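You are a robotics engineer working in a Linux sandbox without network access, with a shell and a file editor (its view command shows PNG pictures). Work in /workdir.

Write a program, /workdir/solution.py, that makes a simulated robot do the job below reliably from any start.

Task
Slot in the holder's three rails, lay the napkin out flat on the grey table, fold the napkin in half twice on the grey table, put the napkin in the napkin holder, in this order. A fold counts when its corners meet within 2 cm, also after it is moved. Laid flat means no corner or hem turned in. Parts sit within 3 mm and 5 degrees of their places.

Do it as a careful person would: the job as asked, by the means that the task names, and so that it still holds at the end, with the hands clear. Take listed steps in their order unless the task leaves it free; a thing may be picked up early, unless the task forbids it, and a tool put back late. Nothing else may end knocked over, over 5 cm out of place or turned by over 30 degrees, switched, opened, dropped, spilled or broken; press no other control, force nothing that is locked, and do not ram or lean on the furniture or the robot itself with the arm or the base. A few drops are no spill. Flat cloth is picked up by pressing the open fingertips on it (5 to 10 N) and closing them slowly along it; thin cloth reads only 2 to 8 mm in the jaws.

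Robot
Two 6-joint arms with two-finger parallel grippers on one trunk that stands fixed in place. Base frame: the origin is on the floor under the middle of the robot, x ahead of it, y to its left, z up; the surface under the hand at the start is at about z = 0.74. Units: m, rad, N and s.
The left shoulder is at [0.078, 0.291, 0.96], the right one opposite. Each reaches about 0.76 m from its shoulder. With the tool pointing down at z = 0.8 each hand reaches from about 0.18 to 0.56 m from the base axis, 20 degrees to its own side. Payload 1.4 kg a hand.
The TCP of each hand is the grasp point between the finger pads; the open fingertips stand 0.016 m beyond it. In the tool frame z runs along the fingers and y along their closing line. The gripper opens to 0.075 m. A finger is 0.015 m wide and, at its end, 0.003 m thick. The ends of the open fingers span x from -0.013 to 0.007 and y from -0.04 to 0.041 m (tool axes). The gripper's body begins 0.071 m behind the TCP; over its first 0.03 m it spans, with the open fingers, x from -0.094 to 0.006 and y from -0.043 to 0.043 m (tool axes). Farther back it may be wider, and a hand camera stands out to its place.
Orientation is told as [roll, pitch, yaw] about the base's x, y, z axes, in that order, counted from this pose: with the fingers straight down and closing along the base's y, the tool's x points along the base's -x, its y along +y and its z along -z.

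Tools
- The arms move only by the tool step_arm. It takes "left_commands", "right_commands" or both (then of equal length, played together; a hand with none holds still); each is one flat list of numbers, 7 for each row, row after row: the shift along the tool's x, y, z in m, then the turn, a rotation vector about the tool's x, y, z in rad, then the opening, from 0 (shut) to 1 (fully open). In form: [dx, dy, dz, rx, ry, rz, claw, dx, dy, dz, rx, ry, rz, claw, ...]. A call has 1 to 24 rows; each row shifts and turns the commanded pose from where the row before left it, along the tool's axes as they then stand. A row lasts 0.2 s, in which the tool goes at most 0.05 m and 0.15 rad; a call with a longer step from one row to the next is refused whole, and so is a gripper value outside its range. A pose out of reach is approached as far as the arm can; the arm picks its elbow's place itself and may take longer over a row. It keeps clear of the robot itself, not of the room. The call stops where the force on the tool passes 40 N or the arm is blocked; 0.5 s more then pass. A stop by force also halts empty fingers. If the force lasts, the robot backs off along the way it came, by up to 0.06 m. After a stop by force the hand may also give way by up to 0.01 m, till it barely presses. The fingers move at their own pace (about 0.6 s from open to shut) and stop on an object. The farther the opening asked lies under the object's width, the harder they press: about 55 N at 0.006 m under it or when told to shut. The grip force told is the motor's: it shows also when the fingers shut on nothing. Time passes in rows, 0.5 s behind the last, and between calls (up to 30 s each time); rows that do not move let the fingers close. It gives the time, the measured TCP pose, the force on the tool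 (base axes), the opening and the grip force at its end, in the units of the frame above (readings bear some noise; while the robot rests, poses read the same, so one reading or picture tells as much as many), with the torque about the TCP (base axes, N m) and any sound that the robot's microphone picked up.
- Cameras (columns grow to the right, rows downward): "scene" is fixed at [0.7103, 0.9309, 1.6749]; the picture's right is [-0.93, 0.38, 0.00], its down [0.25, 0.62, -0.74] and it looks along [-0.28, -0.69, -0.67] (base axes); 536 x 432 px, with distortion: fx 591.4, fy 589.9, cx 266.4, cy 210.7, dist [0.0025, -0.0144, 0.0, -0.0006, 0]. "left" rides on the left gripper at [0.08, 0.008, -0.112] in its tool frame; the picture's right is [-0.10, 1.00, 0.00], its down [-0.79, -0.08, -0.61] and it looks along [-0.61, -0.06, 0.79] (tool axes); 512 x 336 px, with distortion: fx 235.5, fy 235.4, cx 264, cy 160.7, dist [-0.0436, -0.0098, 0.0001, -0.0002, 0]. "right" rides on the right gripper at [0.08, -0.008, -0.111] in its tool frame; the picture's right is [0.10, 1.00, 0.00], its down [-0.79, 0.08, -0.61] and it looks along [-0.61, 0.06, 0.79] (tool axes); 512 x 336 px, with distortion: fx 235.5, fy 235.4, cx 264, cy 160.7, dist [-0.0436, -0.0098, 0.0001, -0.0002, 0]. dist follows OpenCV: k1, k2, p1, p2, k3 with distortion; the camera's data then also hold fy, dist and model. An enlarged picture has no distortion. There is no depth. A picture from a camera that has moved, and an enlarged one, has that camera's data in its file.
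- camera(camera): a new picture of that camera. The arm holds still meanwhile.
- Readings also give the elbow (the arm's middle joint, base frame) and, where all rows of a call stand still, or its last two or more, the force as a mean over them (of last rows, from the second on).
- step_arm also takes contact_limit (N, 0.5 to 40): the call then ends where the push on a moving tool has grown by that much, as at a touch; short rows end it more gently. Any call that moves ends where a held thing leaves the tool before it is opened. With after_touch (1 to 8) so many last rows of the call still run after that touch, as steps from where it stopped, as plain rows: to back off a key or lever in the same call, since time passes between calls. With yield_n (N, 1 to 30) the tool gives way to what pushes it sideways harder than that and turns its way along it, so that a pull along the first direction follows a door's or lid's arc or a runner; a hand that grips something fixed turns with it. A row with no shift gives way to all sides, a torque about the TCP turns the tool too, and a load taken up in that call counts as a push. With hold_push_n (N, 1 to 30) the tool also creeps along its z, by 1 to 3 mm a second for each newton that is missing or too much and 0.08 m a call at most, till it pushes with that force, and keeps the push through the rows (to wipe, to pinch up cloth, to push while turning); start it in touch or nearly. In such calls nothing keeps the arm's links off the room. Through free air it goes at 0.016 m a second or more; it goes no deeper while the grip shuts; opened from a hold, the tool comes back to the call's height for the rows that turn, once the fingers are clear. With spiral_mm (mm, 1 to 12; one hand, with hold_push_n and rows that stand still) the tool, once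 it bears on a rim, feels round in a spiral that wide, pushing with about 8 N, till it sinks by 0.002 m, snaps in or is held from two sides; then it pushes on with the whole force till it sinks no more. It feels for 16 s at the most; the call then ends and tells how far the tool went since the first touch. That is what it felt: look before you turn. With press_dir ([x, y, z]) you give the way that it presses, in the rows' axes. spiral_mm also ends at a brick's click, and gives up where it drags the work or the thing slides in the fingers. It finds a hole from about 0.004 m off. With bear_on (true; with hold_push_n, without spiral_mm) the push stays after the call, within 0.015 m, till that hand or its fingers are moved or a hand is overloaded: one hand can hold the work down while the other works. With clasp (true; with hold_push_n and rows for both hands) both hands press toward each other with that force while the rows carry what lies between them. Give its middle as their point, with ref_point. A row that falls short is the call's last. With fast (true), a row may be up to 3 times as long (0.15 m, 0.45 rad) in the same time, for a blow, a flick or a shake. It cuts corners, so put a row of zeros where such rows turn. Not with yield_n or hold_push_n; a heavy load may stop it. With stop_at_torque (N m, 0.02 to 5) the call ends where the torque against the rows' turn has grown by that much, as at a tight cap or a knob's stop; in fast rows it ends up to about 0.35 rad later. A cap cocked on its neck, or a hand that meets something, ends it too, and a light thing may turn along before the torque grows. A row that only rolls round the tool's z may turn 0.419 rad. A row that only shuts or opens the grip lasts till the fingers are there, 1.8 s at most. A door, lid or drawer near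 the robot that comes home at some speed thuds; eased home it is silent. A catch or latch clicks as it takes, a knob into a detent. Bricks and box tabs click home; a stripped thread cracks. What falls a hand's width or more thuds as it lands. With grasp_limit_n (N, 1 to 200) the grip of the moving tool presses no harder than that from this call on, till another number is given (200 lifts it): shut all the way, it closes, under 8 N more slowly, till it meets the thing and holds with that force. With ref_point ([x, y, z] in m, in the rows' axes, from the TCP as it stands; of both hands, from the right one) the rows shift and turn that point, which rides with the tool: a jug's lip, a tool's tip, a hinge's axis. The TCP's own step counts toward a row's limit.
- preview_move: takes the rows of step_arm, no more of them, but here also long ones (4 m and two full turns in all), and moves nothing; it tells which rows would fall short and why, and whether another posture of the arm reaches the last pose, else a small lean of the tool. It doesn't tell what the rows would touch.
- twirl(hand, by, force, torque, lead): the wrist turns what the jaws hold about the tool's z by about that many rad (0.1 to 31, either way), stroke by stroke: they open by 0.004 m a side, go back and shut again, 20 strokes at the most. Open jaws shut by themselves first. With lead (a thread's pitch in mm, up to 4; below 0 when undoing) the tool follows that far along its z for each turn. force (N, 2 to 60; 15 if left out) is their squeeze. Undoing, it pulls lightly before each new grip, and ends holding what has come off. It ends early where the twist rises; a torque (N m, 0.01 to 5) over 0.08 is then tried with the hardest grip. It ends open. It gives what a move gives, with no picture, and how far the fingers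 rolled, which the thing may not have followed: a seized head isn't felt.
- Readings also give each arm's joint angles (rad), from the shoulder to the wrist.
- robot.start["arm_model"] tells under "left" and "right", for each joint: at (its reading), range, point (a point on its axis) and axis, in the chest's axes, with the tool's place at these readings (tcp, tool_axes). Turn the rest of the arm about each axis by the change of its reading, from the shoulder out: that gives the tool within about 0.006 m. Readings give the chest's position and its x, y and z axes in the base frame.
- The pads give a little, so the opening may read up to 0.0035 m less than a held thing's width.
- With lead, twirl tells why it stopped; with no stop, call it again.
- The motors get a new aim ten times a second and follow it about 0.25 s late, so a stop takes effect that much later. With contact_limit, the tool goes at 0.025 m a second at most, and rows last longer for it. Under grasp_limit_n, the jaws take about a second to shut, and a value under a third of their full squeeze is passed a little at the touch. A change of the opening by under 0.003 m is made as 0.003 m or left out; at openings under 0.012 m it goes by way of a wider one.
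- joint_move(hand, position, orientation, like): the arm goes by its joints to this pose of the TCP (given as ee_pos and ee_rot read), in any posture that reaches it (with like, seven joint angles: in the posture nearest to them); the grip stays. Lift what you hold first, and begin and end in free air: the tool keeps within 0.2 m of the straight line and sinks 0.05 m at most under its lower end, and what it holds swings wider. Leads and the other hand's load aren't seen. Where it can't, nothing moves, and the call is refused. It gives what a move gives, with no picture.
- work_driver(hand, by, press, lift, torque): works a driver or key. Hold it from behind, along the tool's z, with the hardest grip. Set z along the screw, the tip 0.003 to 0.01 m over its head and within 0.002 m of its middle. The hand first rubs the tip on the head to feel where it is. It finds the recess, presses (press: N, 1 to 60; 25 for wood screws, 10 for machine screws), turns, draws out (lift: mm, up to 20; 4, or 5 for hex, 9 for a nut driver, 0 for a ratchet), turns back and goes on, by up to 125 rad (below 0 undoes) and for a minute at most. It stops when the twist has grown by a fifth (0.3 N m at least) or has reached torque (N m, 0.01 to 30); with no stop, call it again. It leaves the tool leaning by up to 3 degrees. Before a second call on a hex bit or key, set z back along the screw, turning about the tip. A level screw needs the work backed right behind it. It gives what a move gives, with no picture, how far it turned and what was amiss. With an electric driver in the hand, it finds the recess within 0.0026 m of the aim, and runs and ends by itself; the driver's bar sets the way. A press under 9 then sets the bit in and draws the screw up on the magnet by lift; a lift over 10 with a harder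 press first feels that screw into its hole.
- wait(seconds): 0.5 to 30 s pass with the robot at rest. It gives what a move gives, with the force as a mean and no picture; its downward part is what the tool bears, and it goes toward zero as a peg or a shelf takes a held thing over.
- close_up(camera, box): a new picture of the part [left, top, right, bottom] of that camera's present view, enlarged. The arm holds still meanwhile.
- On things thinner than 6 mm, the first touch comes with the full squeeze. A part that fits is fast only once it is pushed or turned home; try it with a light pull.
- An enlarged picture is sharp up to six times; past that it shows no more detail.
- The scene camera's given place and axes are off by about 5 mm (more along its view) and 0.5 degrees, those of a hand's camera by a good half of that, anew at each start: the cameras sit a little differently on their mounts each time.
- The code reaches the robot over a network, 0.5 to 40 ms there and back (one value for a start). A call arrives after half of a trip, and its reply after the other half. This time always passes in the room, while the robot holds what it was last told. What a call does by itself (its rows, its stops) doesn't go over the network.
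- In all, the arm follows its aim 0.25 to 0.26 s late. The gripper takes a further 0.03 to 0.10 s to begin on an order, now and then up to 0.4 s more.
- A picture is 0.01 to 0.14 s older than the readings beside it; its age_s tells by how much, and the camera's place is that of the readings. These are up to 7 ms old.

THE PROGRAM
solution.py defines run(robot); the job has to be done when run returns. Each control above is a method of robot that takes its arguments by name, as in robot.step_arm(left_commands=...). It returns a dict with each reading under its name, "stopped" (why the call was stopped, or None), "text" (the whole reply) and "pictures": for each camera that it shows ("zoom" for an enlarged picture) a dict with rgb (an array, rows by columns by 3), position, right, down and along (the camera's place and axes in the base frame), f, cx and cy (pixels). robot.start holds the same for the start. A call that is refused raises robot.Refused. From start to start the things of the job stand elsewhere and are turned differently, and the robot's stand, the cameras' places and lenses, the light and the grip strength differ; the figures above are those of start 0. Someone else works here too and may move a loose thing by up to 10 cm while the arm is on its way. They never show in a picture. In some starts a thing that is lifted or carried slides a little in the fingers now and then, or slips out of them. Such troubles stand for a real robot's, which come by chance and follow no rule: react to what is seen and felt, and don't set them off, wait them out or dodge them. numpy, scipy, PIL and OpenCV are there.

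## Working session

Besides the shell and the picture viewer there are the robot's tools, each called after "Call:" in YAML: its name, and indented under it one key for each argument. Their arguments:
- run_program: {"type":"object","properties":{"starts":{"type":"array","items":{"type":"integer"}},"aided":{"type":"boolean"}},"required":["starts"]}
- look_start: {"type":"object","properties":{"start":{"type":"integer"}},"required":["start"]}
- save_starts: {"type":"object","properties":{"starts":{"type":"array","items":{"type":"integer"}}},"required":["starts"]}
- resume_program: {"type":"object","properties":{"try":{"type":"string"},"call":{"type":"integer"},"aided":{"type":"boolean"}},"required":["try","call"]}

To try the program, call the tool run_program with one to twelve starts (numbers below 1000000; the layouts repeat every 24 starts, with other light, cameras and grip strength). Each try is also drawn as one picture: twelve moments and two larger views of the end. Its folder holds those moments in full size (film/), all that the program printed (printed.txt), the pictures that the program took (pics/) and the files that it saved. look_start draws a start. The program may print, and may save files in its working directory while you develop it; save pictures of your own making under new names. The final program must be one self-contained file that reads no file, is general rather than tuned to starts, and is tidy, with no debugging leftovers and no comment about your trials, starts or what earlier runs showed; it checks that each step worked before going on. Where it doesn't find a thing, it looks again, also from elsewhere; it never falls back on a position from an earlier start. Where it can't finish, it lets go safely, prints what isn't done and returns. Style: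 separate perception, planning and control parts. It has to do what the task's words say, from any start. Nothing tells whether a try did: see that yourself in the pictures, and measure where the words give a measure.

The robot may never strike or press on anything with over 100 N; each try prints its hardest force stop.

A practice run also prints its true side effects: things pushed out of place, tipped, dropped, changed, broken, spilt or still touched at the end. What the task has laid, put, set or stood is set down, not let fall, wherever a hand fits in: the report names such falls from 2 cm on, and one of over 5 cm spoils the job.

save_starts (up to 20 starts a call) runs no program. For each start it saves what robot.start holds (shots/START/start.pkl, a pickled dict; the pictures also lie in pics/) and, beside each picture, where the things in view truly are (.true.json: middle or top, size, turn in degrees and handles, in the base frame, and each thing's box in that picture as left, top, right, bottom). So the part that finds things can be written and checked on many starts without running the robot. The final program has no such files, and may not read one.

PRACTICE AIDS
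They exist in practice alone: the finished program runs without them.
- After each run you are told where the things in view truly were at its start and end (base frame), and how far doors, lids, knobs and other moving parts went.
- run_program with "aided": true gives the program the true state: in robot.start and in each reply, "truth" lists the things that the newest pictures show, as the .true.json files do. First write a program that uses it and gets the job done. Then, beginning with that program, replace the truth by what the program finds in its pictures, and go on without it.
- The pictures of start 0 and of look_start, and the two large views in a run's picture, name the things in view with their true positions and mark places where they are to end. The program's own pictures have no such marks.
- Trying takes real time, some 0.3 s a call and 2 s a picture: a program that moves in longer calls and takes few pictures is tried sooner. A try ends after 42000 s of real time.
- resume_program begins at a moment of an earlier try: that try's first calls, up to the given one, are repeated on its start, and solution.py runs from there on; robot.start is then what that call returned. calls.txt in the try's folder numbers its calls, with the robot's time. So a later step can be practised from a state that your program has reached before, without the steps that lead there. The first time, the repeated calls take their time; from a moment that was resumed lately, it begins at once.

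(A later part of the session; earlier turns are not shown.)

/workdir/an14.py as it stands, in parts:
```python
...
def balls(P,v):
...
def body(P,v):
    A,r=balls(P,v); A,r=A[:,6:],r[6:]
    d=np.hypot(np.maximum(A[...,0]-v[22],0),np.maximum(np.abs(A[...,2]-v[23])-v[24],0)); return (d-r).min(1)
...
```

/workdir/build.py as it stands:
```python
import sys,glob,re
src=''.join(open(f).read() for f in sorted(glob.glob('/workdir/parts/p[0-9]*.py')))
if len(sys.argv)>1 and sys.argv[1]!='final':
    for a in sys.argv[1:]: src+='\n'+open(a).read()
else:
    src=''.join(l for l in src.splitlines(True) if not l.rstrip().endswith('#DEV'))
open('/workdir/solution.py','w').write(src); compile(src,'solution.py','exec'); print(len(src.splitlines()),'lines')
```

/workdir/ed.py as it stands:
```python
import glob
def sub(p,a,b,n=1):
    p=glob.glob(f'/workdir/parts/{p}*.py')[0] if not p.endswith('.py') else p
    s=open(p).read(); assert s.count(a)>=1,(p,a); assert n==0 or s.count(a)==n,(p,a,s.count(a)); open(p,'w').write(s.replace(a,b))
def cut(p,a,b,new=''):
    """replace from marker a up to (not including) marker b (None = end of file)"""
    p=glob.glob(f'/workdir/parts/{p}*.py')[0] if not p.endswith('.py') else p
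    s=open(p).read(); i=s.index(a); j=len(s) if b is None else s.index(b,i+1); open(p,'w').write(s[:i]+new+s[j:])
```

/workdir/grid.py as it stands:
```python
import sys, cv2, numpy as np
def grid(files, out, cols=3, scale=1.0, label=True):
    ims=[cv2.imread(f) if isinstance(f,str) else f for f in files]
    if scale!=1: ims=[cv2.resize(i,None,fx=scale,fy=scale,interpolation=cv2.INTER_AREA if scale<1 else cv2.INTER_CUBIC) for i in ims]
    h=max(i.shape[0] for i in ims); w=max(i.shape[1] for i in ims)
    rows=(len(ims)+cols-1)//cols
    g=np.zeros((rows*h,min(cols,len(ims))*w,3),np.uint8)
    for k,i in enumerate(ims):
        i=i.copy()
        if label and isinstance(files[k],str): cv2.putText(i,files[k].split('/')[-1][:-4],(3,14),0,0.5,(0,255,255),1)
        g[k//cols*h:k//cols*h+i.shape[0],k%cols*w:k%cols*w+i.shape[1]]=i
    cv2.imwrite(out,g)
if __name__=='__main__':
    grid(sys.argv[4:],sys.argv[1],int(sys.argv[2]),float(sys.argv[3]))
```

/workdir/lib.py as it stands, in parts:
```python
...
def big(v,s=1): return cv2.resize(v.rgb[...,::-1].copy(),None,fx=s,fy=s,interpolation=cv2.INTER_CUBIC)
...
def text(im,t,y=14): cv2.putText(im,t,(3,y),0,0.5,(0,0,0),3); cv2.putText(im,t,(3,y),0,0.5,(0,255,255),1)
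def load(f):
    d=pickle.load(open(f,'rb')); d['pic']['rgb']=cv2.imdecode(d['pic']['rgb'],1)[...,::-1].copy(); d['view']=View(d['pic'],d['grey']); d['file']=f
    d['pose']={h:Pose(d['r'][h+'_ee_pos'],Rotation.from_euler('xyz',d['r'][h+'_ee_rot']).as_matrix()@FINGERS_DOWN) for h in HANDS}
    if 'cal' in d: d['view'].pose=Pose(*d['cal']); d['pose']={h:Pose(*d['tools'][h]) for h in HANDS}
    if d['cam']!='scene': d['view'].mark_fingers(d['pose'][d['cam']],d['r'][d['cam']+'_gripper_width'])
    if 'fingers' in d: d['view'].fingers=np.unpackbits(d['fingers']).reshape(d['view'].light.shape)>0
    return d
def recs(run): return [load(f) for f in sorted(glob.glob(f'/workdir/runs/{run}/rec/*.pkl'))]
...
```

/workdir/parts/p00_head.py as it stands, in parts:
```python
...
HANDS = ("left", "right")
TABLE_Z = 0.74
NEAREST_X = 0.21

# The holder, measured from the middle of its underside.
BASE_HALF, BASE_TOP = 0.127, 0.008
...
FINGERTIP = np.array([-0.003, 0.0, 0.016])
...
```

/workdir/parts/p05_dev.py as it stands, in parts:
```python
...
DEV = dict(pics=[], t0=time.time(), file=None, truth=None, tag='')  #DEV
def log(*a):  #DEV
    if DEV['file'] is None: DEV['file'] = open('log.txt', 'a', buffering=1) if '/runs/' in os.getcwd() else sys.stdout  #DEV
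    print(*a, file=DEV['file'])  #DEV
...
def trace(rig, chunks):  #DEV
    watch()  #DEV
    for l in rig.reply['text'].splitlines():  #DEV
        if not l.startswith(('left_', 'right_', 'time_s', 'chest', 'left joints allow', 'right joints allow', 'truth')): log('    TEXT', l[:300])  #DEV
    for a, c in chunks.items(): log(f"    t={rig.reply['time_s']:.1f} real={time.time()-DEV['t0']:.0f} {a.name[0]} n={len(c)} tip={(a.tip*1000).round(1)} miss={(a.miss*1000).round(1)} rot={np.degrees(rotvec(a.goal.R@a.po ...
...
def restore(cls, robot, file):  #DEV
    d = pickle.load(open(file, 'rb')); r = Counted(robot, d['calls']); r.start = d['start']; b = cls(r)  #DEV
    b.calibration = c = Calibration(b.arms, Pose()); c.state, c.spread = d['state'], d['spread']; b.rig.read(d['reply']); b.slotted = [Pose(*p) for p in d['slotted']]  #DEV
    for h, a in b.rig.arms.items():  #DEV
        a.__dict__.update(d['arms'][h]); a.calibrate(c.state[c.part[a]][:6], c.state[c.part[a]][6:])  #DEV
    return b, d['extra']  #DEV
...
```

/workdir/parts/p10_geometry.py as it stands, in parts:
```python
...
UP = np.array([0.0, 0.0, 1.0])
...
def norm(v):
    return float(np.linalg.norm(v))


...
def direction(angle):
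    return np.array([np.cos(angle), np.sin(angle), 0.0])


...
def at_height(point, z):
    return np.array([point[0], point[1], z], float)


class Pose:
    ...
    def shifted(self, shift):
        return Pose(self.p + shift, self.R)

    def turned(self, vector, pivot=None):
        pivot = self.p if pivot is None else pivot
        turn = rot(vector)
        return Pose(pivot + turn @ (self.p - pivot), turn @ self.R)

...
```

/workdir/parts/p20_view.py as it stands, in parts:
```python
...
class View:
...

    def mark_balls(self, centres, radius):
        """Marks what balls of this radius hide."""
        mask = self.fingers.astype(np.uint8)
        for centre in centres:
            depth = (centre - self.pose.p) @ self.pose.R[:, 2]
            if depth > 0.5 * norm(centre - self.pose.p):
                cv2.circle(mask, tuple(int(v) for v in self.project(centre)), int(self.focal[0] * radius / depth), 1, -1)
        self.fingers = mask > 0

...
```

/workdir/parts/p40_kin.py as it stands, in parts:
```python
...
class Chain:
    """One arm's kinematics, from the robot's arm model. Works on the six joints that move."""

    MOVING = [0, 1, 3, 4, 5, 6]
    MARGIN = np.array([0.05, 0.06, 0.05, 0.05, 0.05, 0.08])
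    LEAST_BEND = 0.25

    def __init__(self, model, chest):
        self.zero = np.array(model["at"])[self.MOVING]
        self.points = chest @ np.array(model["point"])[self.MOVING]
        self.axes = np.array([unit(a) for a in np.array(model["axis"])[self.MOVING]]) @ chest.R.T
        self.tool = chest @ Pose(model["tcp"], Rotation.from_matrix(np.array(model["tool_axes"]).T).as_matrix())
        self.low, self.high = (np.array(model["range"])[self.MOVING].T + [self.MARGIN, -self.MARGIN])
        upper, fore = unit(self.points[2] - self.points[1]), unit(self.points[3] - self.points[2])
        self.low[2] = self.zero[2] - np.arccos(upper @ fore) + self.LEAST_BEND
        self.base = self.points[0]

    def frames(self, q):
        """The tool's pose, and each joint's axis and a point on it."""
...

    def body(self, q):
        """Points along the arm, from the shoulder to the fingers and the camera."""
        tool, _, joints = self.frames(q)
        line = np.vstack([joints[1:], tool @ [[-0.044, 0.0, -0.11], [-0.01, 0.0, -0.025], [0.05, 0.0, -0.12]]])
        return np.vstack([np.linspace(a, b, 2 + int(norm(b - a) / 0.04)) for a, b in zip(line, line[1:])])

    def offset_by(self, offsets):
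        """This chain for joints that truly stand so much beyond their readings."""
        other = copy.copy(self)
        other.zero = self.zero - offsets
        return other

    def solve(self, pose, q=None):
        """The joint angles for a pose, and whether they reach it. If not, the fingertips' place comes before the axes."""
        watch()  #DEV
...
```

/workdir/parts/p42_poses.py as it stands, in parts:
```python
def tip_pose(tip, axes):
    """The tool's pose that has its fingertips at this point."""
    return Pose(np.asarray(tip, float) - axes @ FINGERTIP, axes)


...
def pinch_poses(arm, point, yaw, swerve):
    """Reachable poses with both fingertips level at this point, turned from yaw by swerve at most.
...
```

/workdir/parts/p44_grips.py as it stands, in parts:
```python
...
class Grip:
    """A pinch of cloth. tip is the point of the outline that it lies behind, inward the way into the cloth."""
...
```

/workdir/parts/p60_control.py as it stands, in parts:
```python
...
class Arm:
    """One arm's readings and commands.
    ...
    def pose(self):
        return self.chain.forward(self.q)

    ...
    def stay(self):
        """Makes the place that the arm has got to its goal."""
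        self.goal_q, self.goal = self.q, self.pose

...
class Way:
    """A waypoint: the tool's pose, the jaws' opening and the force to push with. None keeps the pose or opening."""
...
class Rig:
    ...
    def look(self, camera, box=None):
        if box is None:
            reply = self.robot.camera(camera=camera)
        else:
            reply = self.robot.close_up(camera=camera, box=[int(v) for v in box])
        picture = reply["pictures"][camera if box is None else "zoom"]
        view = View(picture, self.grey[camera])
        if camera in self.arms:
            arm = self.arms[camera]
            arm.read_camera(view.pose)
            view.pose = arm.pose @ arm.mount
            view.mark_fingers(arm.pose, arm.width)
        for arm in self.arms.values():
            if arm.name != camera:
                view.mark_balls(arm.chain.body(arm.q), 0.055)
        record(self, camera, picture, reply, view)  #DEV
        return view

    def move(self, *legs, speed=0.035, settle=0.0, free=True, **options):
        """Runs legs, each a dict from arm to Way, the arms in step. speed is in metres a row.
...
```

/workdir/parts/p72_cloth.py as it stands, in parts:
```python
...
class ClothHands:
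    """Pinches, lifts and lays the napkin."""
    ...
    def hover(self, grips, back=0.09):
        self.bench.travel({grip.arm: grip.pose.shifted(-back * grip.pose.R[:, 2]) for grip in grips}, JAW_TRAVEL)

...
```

View /workdir/view/a.png

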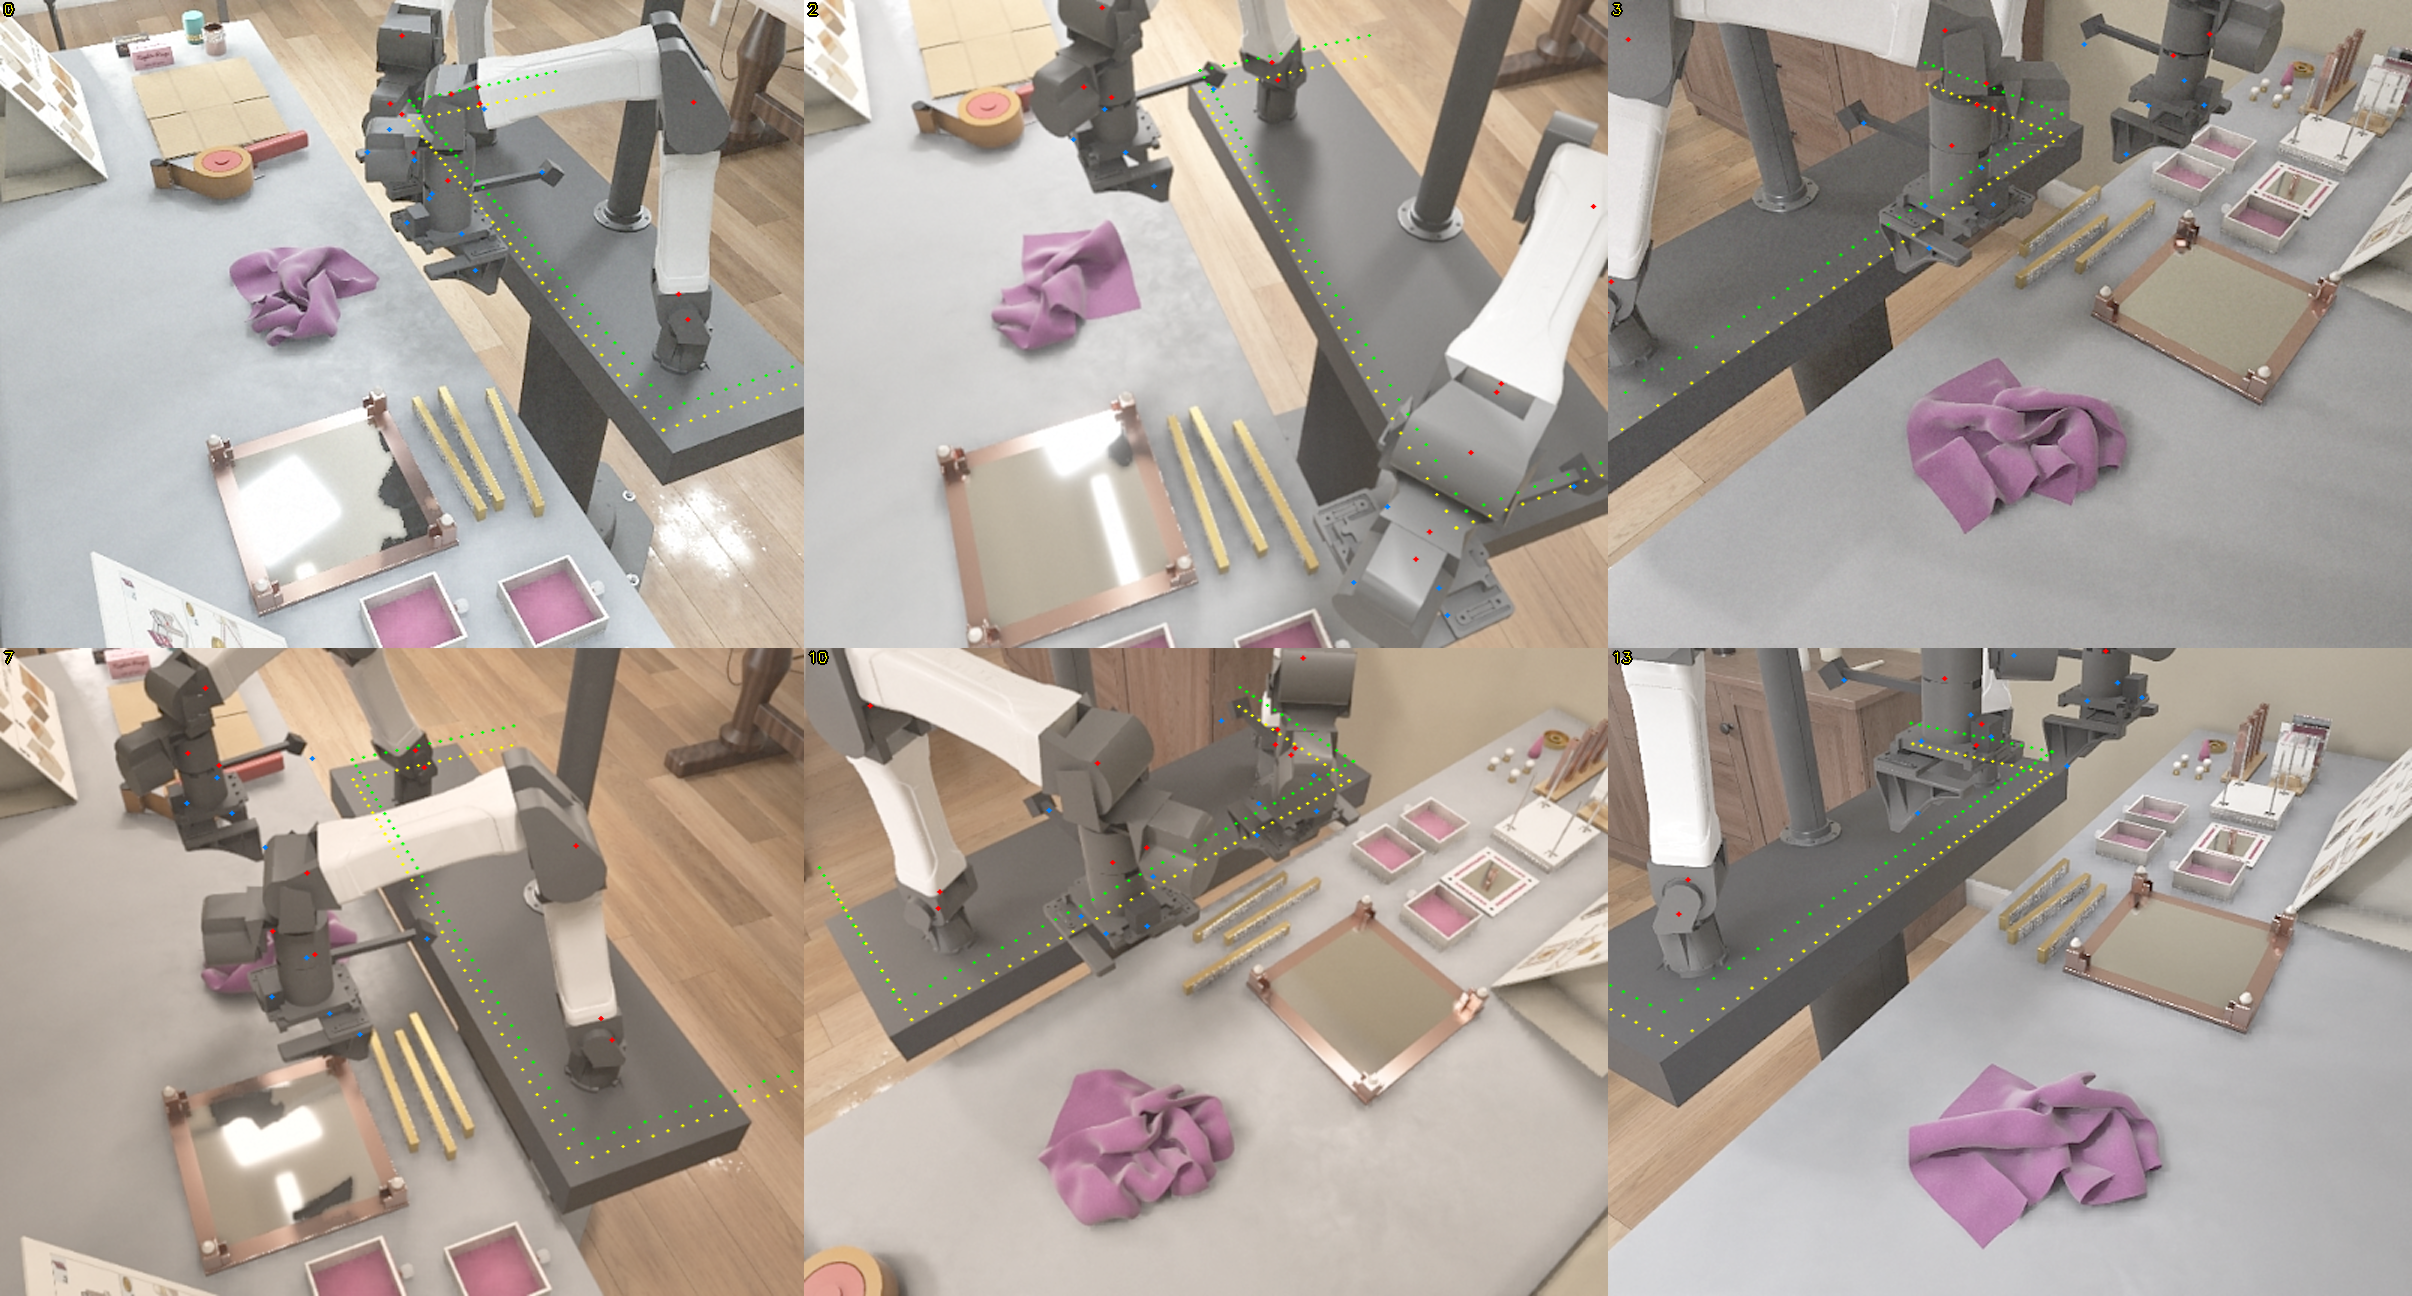

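```bash
cd /workdir; python3 - <<'E'
from ed import *
cut('p40','    def body(self','    def offset_by','''    def body(self, q):
        """Balls that cover the arm, from the shoulder to the fingers and the camera: rows of x, y, z and radius."""
        tool, axes, joints = self.frames(q)
        links = np.vstack([np.linspace(joints[1], joints[2], 6), np.linspace(joints[2], joints[3], 7)[1:],
                           joints[4] + 0.015 * axes[4], joints[5]])
        return np.vstack([np.c_[links, np.full(len(links), 0.038)], np.c_[tool @ self.HAND[:, :3], self.HAND[:, 3]]])

    def off_stand(self, q):
        """How far the hand keeps from the robot's own stand."""
        x, y, z, radius = self.body(q)[9:].T
        shelf = np.hypot(np.maximum(x - STAND_FRONT, 0), np.maximum(np.abs(z - STAND_Z) - STAND_HALF, 0))
        return float((np.minimum(shelf, np.hypot(x, y) - 0.04) - radius).min())

''')
sub('p40','''    LEAST_BEND = 0.25
''','''    LEAST_BEND = 0.25
    HAND = np.array([[-0.044, 0, -0.125, 0.036], [0.085, 0, -0.122, 0.018], [0.03, 0, -0.122, 0.018],
                     [-0.003, 0, -0.005, 0.022], [-0.012, 0, -0.045, 0.032]]
                    + [[x, y, -0.085, 0.024] for x in (-0.074, -0.016) for y in (-0.026, 0.026)])
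''')
sub('p00','NEAREST_X = 0.21\n','NEAREST_X = 0.21\nSTAND_FRONT, STAND_Z, STAND_HALF = 0.16, 0.82, 0.03\n')
sub('p20','''    def mark_balls(self, centres, radius):
        """Marks what balls of this radius hide."""
        mask = self.fingers.astype(np.uint8)
        for centre in centres:
''','''    def mark_balls(self, balls):
        """Marks what balls, rows of x, y, z and radius, may hide."""
        mask = self.fingers.astype(np.uint8)
        for centre, radius in zip(balls[:, :3], balls[:, 3] + 0.018):
''')
sub('p60','arm.chain.body(arm.q), 0.055)','arm.chain.body(arm.q))')
E
cat > t1.py <<'E'
from lib import *
import re
H=[];O=[];HB=[];OB=[]
def gap(a,b): return (np.linalg.norm(a[:,None,:3]-b[None,:,:3],axis=-1)-a[:,None,3]-b[None,:,3]).min()
for k in (2,3):
    st=pickle.load(open(f'runs/014_start{k}/start.pkl','rb')); A={h:Arm(h,st) for h in HANDS}
    for op,Q,q0,t in pickle.load(open(f'runs/014_start{k}/prev.pkl','rb')):
        m=[(int(b),c,a) for a,b,c in re.findall(r'(\w+) hand would fall short: .*?\(row (\d+): ([^;)]*)',t)]
        row,why,who=min(m) if m else (25,'','')
        if row<6 or row>24: continue
        if 'other' in why and len(Q)==2: H.append(gap(*[A[h].told.body(Q[h][row-1]) for h in HANDS]))
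        if 'body' in why: HB.append(A[who].told.off_stand(Q[who][row-1]))
for x in (H,HB): print(len(x),np.percentile(x,[0,2,10,50,80,90,95,98,100])*1000)
E
python3 t1.py
```

```text
263 [-57.1015 -35.5256 -28.8192  -8.1046  10.535   20.7475  30.4372  38.3608  79.226 ]
95 [-69.6817 -50.5937 -13.6718   5.4309  12.7376  48.4806  48.9597  50.8729  58.5591]
```

```bash
cd /workdir; python3 - <<'E'
from ed import *
sub('p05',"'right joints allow', 'truth')","'right joints allow', 'truth', 'stops so far')")
E
cat > exp.py <<'E'
def run(robot):
    DEV['limit']=2300
    b,ex=restore(Bench,robot,'/workdir/runs/012_start41/ck_r2.pkl'); rig=b.rig; h=ClothHands(b)
    rng=np.random.default_rng(2); c=ex['near']; first=True
    combos=[(o,t) for o in (.032,.045) for t in (-.05,0,.05)]*2
    for k in rng.permutation(len(combos)):
        o,t=combos[k]; f=6; gs=[]
        for arm in b.arms:
            p=at_height(c+[rng.uniform(0,.06),arm.side*rng.uniform(.11,.12),0],TABLE_Z); yaw=-arm.side*rng.uniform(0,.5)
            g=Grip(arm,p,direction(yaw),opening=o); g.pose=next(pinch_poses(arm,p,yaw,0))[0].turned(t*direction(yaw),p); gs.append(g)
        if first: h.hover(gs); first=False
        rig.move({g.arm:Way(g.pose.shifted(.025*UP),o) for g in gs},speed=.03)
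        rig.move({g.arm:Way(g.pose.shifted(-.01*UP)) for g in gs},speed=.012,free=False)
        for g in gs: g.arm.stay()
        rig.move({g.arm:Way(push=(1-f)*UP) for g in gs},free=False); W=[]
        for i,w in enumerate((o,.017,.007,0.)):
            if i: rig.move({g.arm:Way(opening=w,push=-(f+.4*i)*UP) for g in gs},speed=.009,free=False)
            DEV['tag']=f'o{o*1000:.0f} t{t} {i}'; [rig.look(g.arm.name) for g in gs]; W.append([g.arm.width for g in gs])
        rig.move({g.arm:Way(g.arm.goal.shifted(.012*UP)) for g in gs},speed=.012)
        DEV['tag']='up'; [rig.look(g.arm.name) for g in gs]
        log('TEST',o,t,W[-1],[g.arm.width for g in gs],[round(np.degrees(g.arm.pose.R[2,1]),1) for g in gs])
        rig.move({g.arm:Way(g.arm.goal.shifted(-.014*UP)) for g in gs},{g.arm:Way(g.arm.goal.shifted(-.015*UP),o+.006) for g in gs},{g.arm:Way(g.arm.goal.shifted(-.014*UP)) for g in gs},{g.arm:Way(g.arm.goal.shifted(-.013*UP)) for g in gs},{g.arm:Way(g.arm.goal.shifted(.02*UP)) for g in gs},speed=.04)
E
python3 build.py exp.py
```

```text
1294 lines
```

Call:
resume_program:
  try: "012_start41"
  call: 115
  aided: true

```text
start 41: the program ran to its end; ended at 280 s after 217 calls; force stops 0; side effects: none; picture: runs/015_start41/film.png
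truly, at the start (base frame, m): rhinestone rail middle [0.241, 0.255, 0.752], turned -90.0 degrees; rhinestone rail middle [0.327, 0.306, 0.752], turned -88.0 degrees; rhinestone rail middle [0.209, 0.189, 0.752], turned -92.0 degrees; napkin middle [0.368, -0.181, 0.756], its own corners [[0.387, -0.126, 0.741], [0.464, -0.155, 0.742], [0.461, -0.287, 0.741], [0.244, -0.162, 0.741]], 35% lying open; grey table top [0.545, -0.02, 0.74], turned -90.0 degrees; napkin holder top [0.49, 0.255, 0.748], turned -90.0 degrees; napkin holder middle [0.49, 0.255, 0.766], turned -90.0 degrees; little drawer middle [0.449, 0.465, 0.755], turned -90.0 degrees; little drawer middle [0.294, 0.505, 0.755], turned -90.0 degrees; chest top middle [0.455, 0.608, 0.755], turned -90.0 degrees; little drawer middle [0.294, 0.63, 0.755], turned -90.0 degrees
truly, at the end (base frame, m): rhinestone rail middle [0.241, 0.255, 0.752], turned -90.0 degrees; rhinestone rail middle [0.327, 0.306, 0.752], turned -88.0 degrees; rhinestone rail middle [0.209, 0.189, 0.752], turned -92.0 degrees; napkin middle [0.366, -0.104, 0.743], its own corners [[0.524, 0.054, 0.748], [0.511, -0.265, 0.741], [0.202, -0.269, 0.741], [0.222, 0.065, 0.742]], 89% lying open; napkin holder top [0.49, 0.255, 0.748], turned -90.0 degrees; napkin holder middle [0.49, 0.255, 0.766], turned -90.0 degrees; red tape gun middle [0.399, -0.526, 0.769], turned 10.0 degrees; little drawer middle [0.449, 0.465, 0.755], turned -90.0 degrees
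```

```bash
cd /workdir; grep -E "TEST|TEXT|SHORT|UNR" runs/015_start41/log.txt | sed 's/np.float64//g'| cut -c1-160; cat > t1.py <<'E'
from lib import *
R=recs('015_start41'); ims=[]
for k in range(0,len(R),10):
    for h in (0,1):
        im=np.hstack([big(R[k+2*i+h]['view'])[85:185,209:319] for i in range(5)]); im=np.clip(im*(110/np.median(im)),0,255).astype(np.uint8)
        d=R[k+8+h]; text(im,f"{d['cam'][0]} {R[k]['tag']} w={d['r'][d['cam']+'_gripper_width']*1000:.1f}"); ims.append(im)
grid(ims,'view/a.png',4)
E
python3 t1.py
```

```text
TEST 0.032 0.05 [0.0, 0.0] [0.0, 0.0] [(1.5), (1.4)]
TEST 0.032 -0.05 [0.0, 0.0] [0.0, 0.0] [(-5.1), (-3.1)]
TEST 0.045 -0.05 [0.0, 0.0] [0.0, 0.0] [(-3.3), (-3.2)]
TEST 0.045 0 [0.0018, 0.0075] [0.0018, 0.0018] [(-2.7), (3.1)]
TEST 0.045 0.05 [0.0018, 0.0013] [0.0018, 0.0013] [(1.5), (4.5)]
TEST 0.032 0 [0.0, 0.0018] [0.0, 0.0018] [(-1.8), (-0.1)]
TEST 0.045 0.05 [0.0018, 0.0] [0.0018, 0.0] [(1.4), (3.2)]
TEST 0.032 -0.05 [0.0016, 0.0] [0.0016, 0.0] [(-5.2), (-3.0)]
TEST 0.045 -0.05 [0.013, 0.0] [0.013, 0.0] [(-3.9), (-3.0)]
TEST 0.045 0 [0.0013, 0.0018] [0.0013, 0.0018] [(-1.7), (1.3)]
TEST 0.032 0.05 [0.0, 0.0018] [0.0, 0.0018] [(1.3), (5.0)]
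TEST 0.032 0 [0.0, 0.0018] [0.0, 0.0018] [(-1.4), (-0.1)]
```

View /workdir/view/a.png

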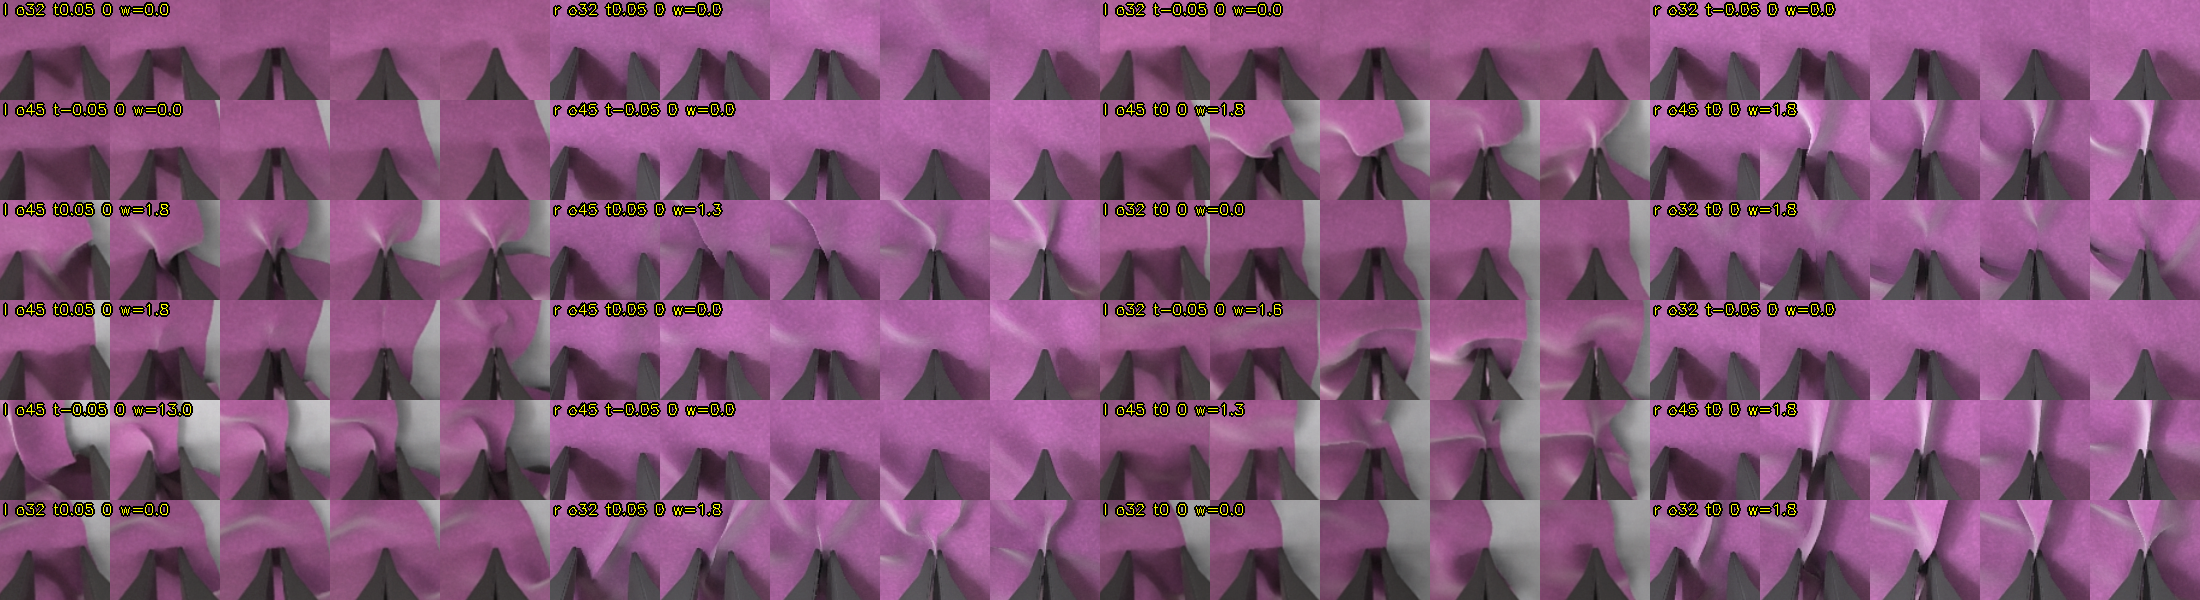

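```bash
cd /workdir
cat > exp.py <<'E'
def run(robot):
    DEV['limit']=2300
    b,ex=restore(Bench,robot,'/workdir/runs/012_start41/ck_r2.pkl'); rig=b.rig; h=ClothHands(b)
    rng=np.random.default_rng(2); c=ex['near']; first=True
    combos=[(o,t) for o in (.032,.045) for t in (-.03,0,.03)]*2
    tl=lambda: [round(float(np.degrees(g.arm.pose.R[2,1])),1) for g in gs]
    for k in rng.permutation(len(combos)):
        o,t=combos[k]; f=10; gs=[]
        for arm in b.arms:
            p=at_height(c+[rng.uniform(0,.06),arm.side*rng.uniform(.105,.115),0],TABLE_Z); yaw=-arm.side*rng.uniform(0,.5)
            g=Grip(arm,p,direction(yaw),opening=o); g.pose=next(pinch_poses(arm,p,yaw,0))[0].turned(t*direction(yaw),p); gs.append(g)
        if first: h.hover(gs); first=False
        rig.move({g.arm:Way(g.pose.shifted(.025*UP),o) for g in gs},speed=.03)
        rig.move({g.arm:Way(g.pose.shifted(-.008*UP)) for g in gs},speed=.012,free=False); T=[tl()]
        base={g.arm:tip_pose(g.arm.tip,g.pose.R) for g in gs}
        for g in gs: g.arm.stay()
        for rnd in range(3):
            rig.move(*[{a:Way(P.turned(s*.009*np.cross(P.R[:,1],UP),P@FINGERTIP),push=-f*UP) for a,P in base.items()} for s in (1,1.1,-1,-1.1)],free=False,speed=.05); T.append(tl())
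            for g in gs: g.arm.stay()
            base={g.arm:g.arm.pose for g in gs}
        for g in gs: g.arm.lead=np.zeros(6)
        z=[(g.arm.tip-g.point)*1000 for g in gs]
        rig.move({g.arm:Way(opening=0,push=-7*UP) for g in gs},{g.arm:Way(push=-6.5*UP) for g in gs},{g.arm:Way(push=-6*UP) for g in gs},speed=.009,free=False)
        rig.move({g.arm:Way(g.arm.goal.shifted(.012*UP)) for g in gs},speed=.012)
        DEV['tag']='up'; [rig.look(g.arm.name) for g in gs]
        log('TEST',o,t,[g.arm.width for g in gs],np.array(T).T.tolist(),np.round(z).tolist())
        rig.move({g.arm:Way(g.arm.goal.shifted(-.014*UP)) for g in gs},{g.arm:Way(g.arm.goal.shifted(-.015*UP),o+.006) for g in gs},{g.arm:Way(g.arm.goal.shifted(-.014*UP)) for g in gs},{g.arm:Way(g.arm.goal.shifted(-.013*UP)) for g in gs},{g.arm:Way(g.arm.goal.shifted(.02*UP)) for g in gs},speed=.04)
E
python3 build.py exp.py
```

```text
1299 lines
```

Call:
resume_program:
  try: "012_start41"
  call: 115
  aided: true

```text
start 41: the program ran to its end; ended at 280 s after 121 calls; force stops 0; side effects: none; picture: runs/016_start41/film.png
truly, at the start (base frame, m): rhinestone rail middle [0.241, 0.255, 0.752], turned -90.0 degrees; rhinestone rail middle [0.327, 0.306, 0.752], turned -88.0 degrees; rhinestone rail middle [0.209, 0.189, 0.752], turned -92.0 degrees; napkin middle [0.368, -0.181, 0.756], its own corners [[0.387, -0.126, 0.741], [0.464, -0.155, 0.742], [0.461, -0.287, 0.741], [0.244, -0.162, 0.741]], 35% lying open; grey table top [0.545, -0.02, 0.74], turned -90.0 degrees; napkin holder top [0.49, 0.255, 0.748], turned -90.0 degrees; napkin holder middle [0.49, 0.255, 0.766], turned -90.0 degrees; little drawer middle [0.449, 0.465, 0.755], turned -90.0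 degrees; little drawer middle [0.294, 0.505, 0.755], turned -90.0 degrees; chest top middle [0.455, 0.608, 0.755], turned -90.0 degrees; little drawer middle [0.294, 0.63, 0.755], turned -90.0 degrees
truly, at the end (base frame, m): rhinestone rail middle [0.241, 0.255, 0.752], turned -90.0 degrees; rhinestone rail middle [0.327, 0.306, 0.752], turned -88.0 degrees; rhinestone rail middle [0.209, 0.189, 0.752], turned -92.0 degrees; napkin middle [0.372, -0.106, 0.743], its own corners [[0.529, 0.045, 0.745], [0.459, -0.271, 0.741], [0.213, -0.269, 0.741], [0.235, 0.062, 0.743]], 82% lying open; grey table top [0.545, -0.02, 0.74], turned -90.0 degrees; napkin holder middle [0.49, 0.255, 0.766], turned -90.0 degrees; red tape gun middle [0.399, -0.526, 0.769], turned 10.0 degrees; little drawer middle [0.449, 0.465, 0.755], turned -90.0 degrees
```

```bash
cd /workdir; grep -E "TEST|TEXT|SHORT|UNR" runs/016_start41/log.txt | sed 's/np.float64//g'| cut -c1-160
```

```text
TEST 0.032 0.03 [0.0, 0.0016] [[1.1, 0.8, -0.2, -0.7], [1.2, 0.7, -0.1, -0.4]] [[3.0, -2.0, 2.0], [-5.0, -1.0, -4.0]]
TEST 0.032 -0.03 [0.0, 0.0] [[-2.6, -1.7, -2.0, -2.5], [-2.0, -1.8, -2.3, -2.3]] [[2.0, -2.0, 3.0], [-6.0, -2.0, -4.0]]
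TEST 0.045 -0.03 [0.0, 0.0021] [[-2.3, -1.9, -2.0, -2.5], [-1.3, -1.9, -2.0, -1.9]] [[2.0, -5.0, 4.0], [-4.0, 1.0, -4.0]]
TEST 0.045 0 [0.0018, 0.0018] [[-0.8, -1.3, -1.6, -1.7], [0.3, -0.4, -0.6, -0.5]] [[4.0, -1.0, 2.0], [-8.0, 2.0, -4.0]]
TEST 0.045 0.03 [0.0021, 0.0018] [[1.1, 0.1, -1.4, -1.6], [2.2, 0.5, -0.1, -0.3]] [[2.0, -3.0, 2.0], [-4.0, -0.0, -4.0]]
TEST 0.032 0 [0.0018, 0.0016] [[-1.0, -1.2, -2.1, -2.7], [0.6, -0.2, -0.3, -0.7]] [[2.0, -3.0, 3.0], [-5.0, -0.0, -4.0]]
TEST 0.045 0.03 [0.0018, 0.0018] [[1.0, 0.3, -1.0, -1.5], [2.0, 1.1, 0.3, -0.5]] [[2.0, -2.0, 2.0], [-7.0, -1.0, -5.0]]
TEST 0.032 -0.03 [0.0, 0.0] [[-2.9, -2.2, -2.7, -3.3], [-1.9, -1.7, -1.8, -1.8]] [[2.0, -5.0, 3.0], [-5.0, -3.0, -4.0]]
TEST 0.045 -0.03 [0.0018, 0.0013] [[-2.1, -1.9, -1.8, -2.0], [-1.4, -2.0, -2.2, -2.7]] [[2.0, -2.0, 2.0], [-7.0, 2.0, -5.0]]
TEST 0.045 0 [0.0018, 0.0021] [[-0.6, -0.5, -0.8, -0.8], [0.1, -0.9, -1.4, -1.6]] [[3.0, -4.0, 3.0], [-6.0, -3.0, -4.0]]
TEST 0.032 0.03 [0.0, 0.0021] [[1.3, 0.6, -0.1, -0.5], [2.3, 0.6, -0.1, -0.4]] [[3.0, -3.0, 3.0], [-4.0, -1.0, -4.0]]
TEST 0.032 0 [0.0018, 0.0018] [[-0.7, -1.1, -1.8, -2.2], [0.5, -0.4, -0.5, -0.5]] [[2.0, -2.0, 2.0], [-4.0, 1.0, -5.0]]
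```

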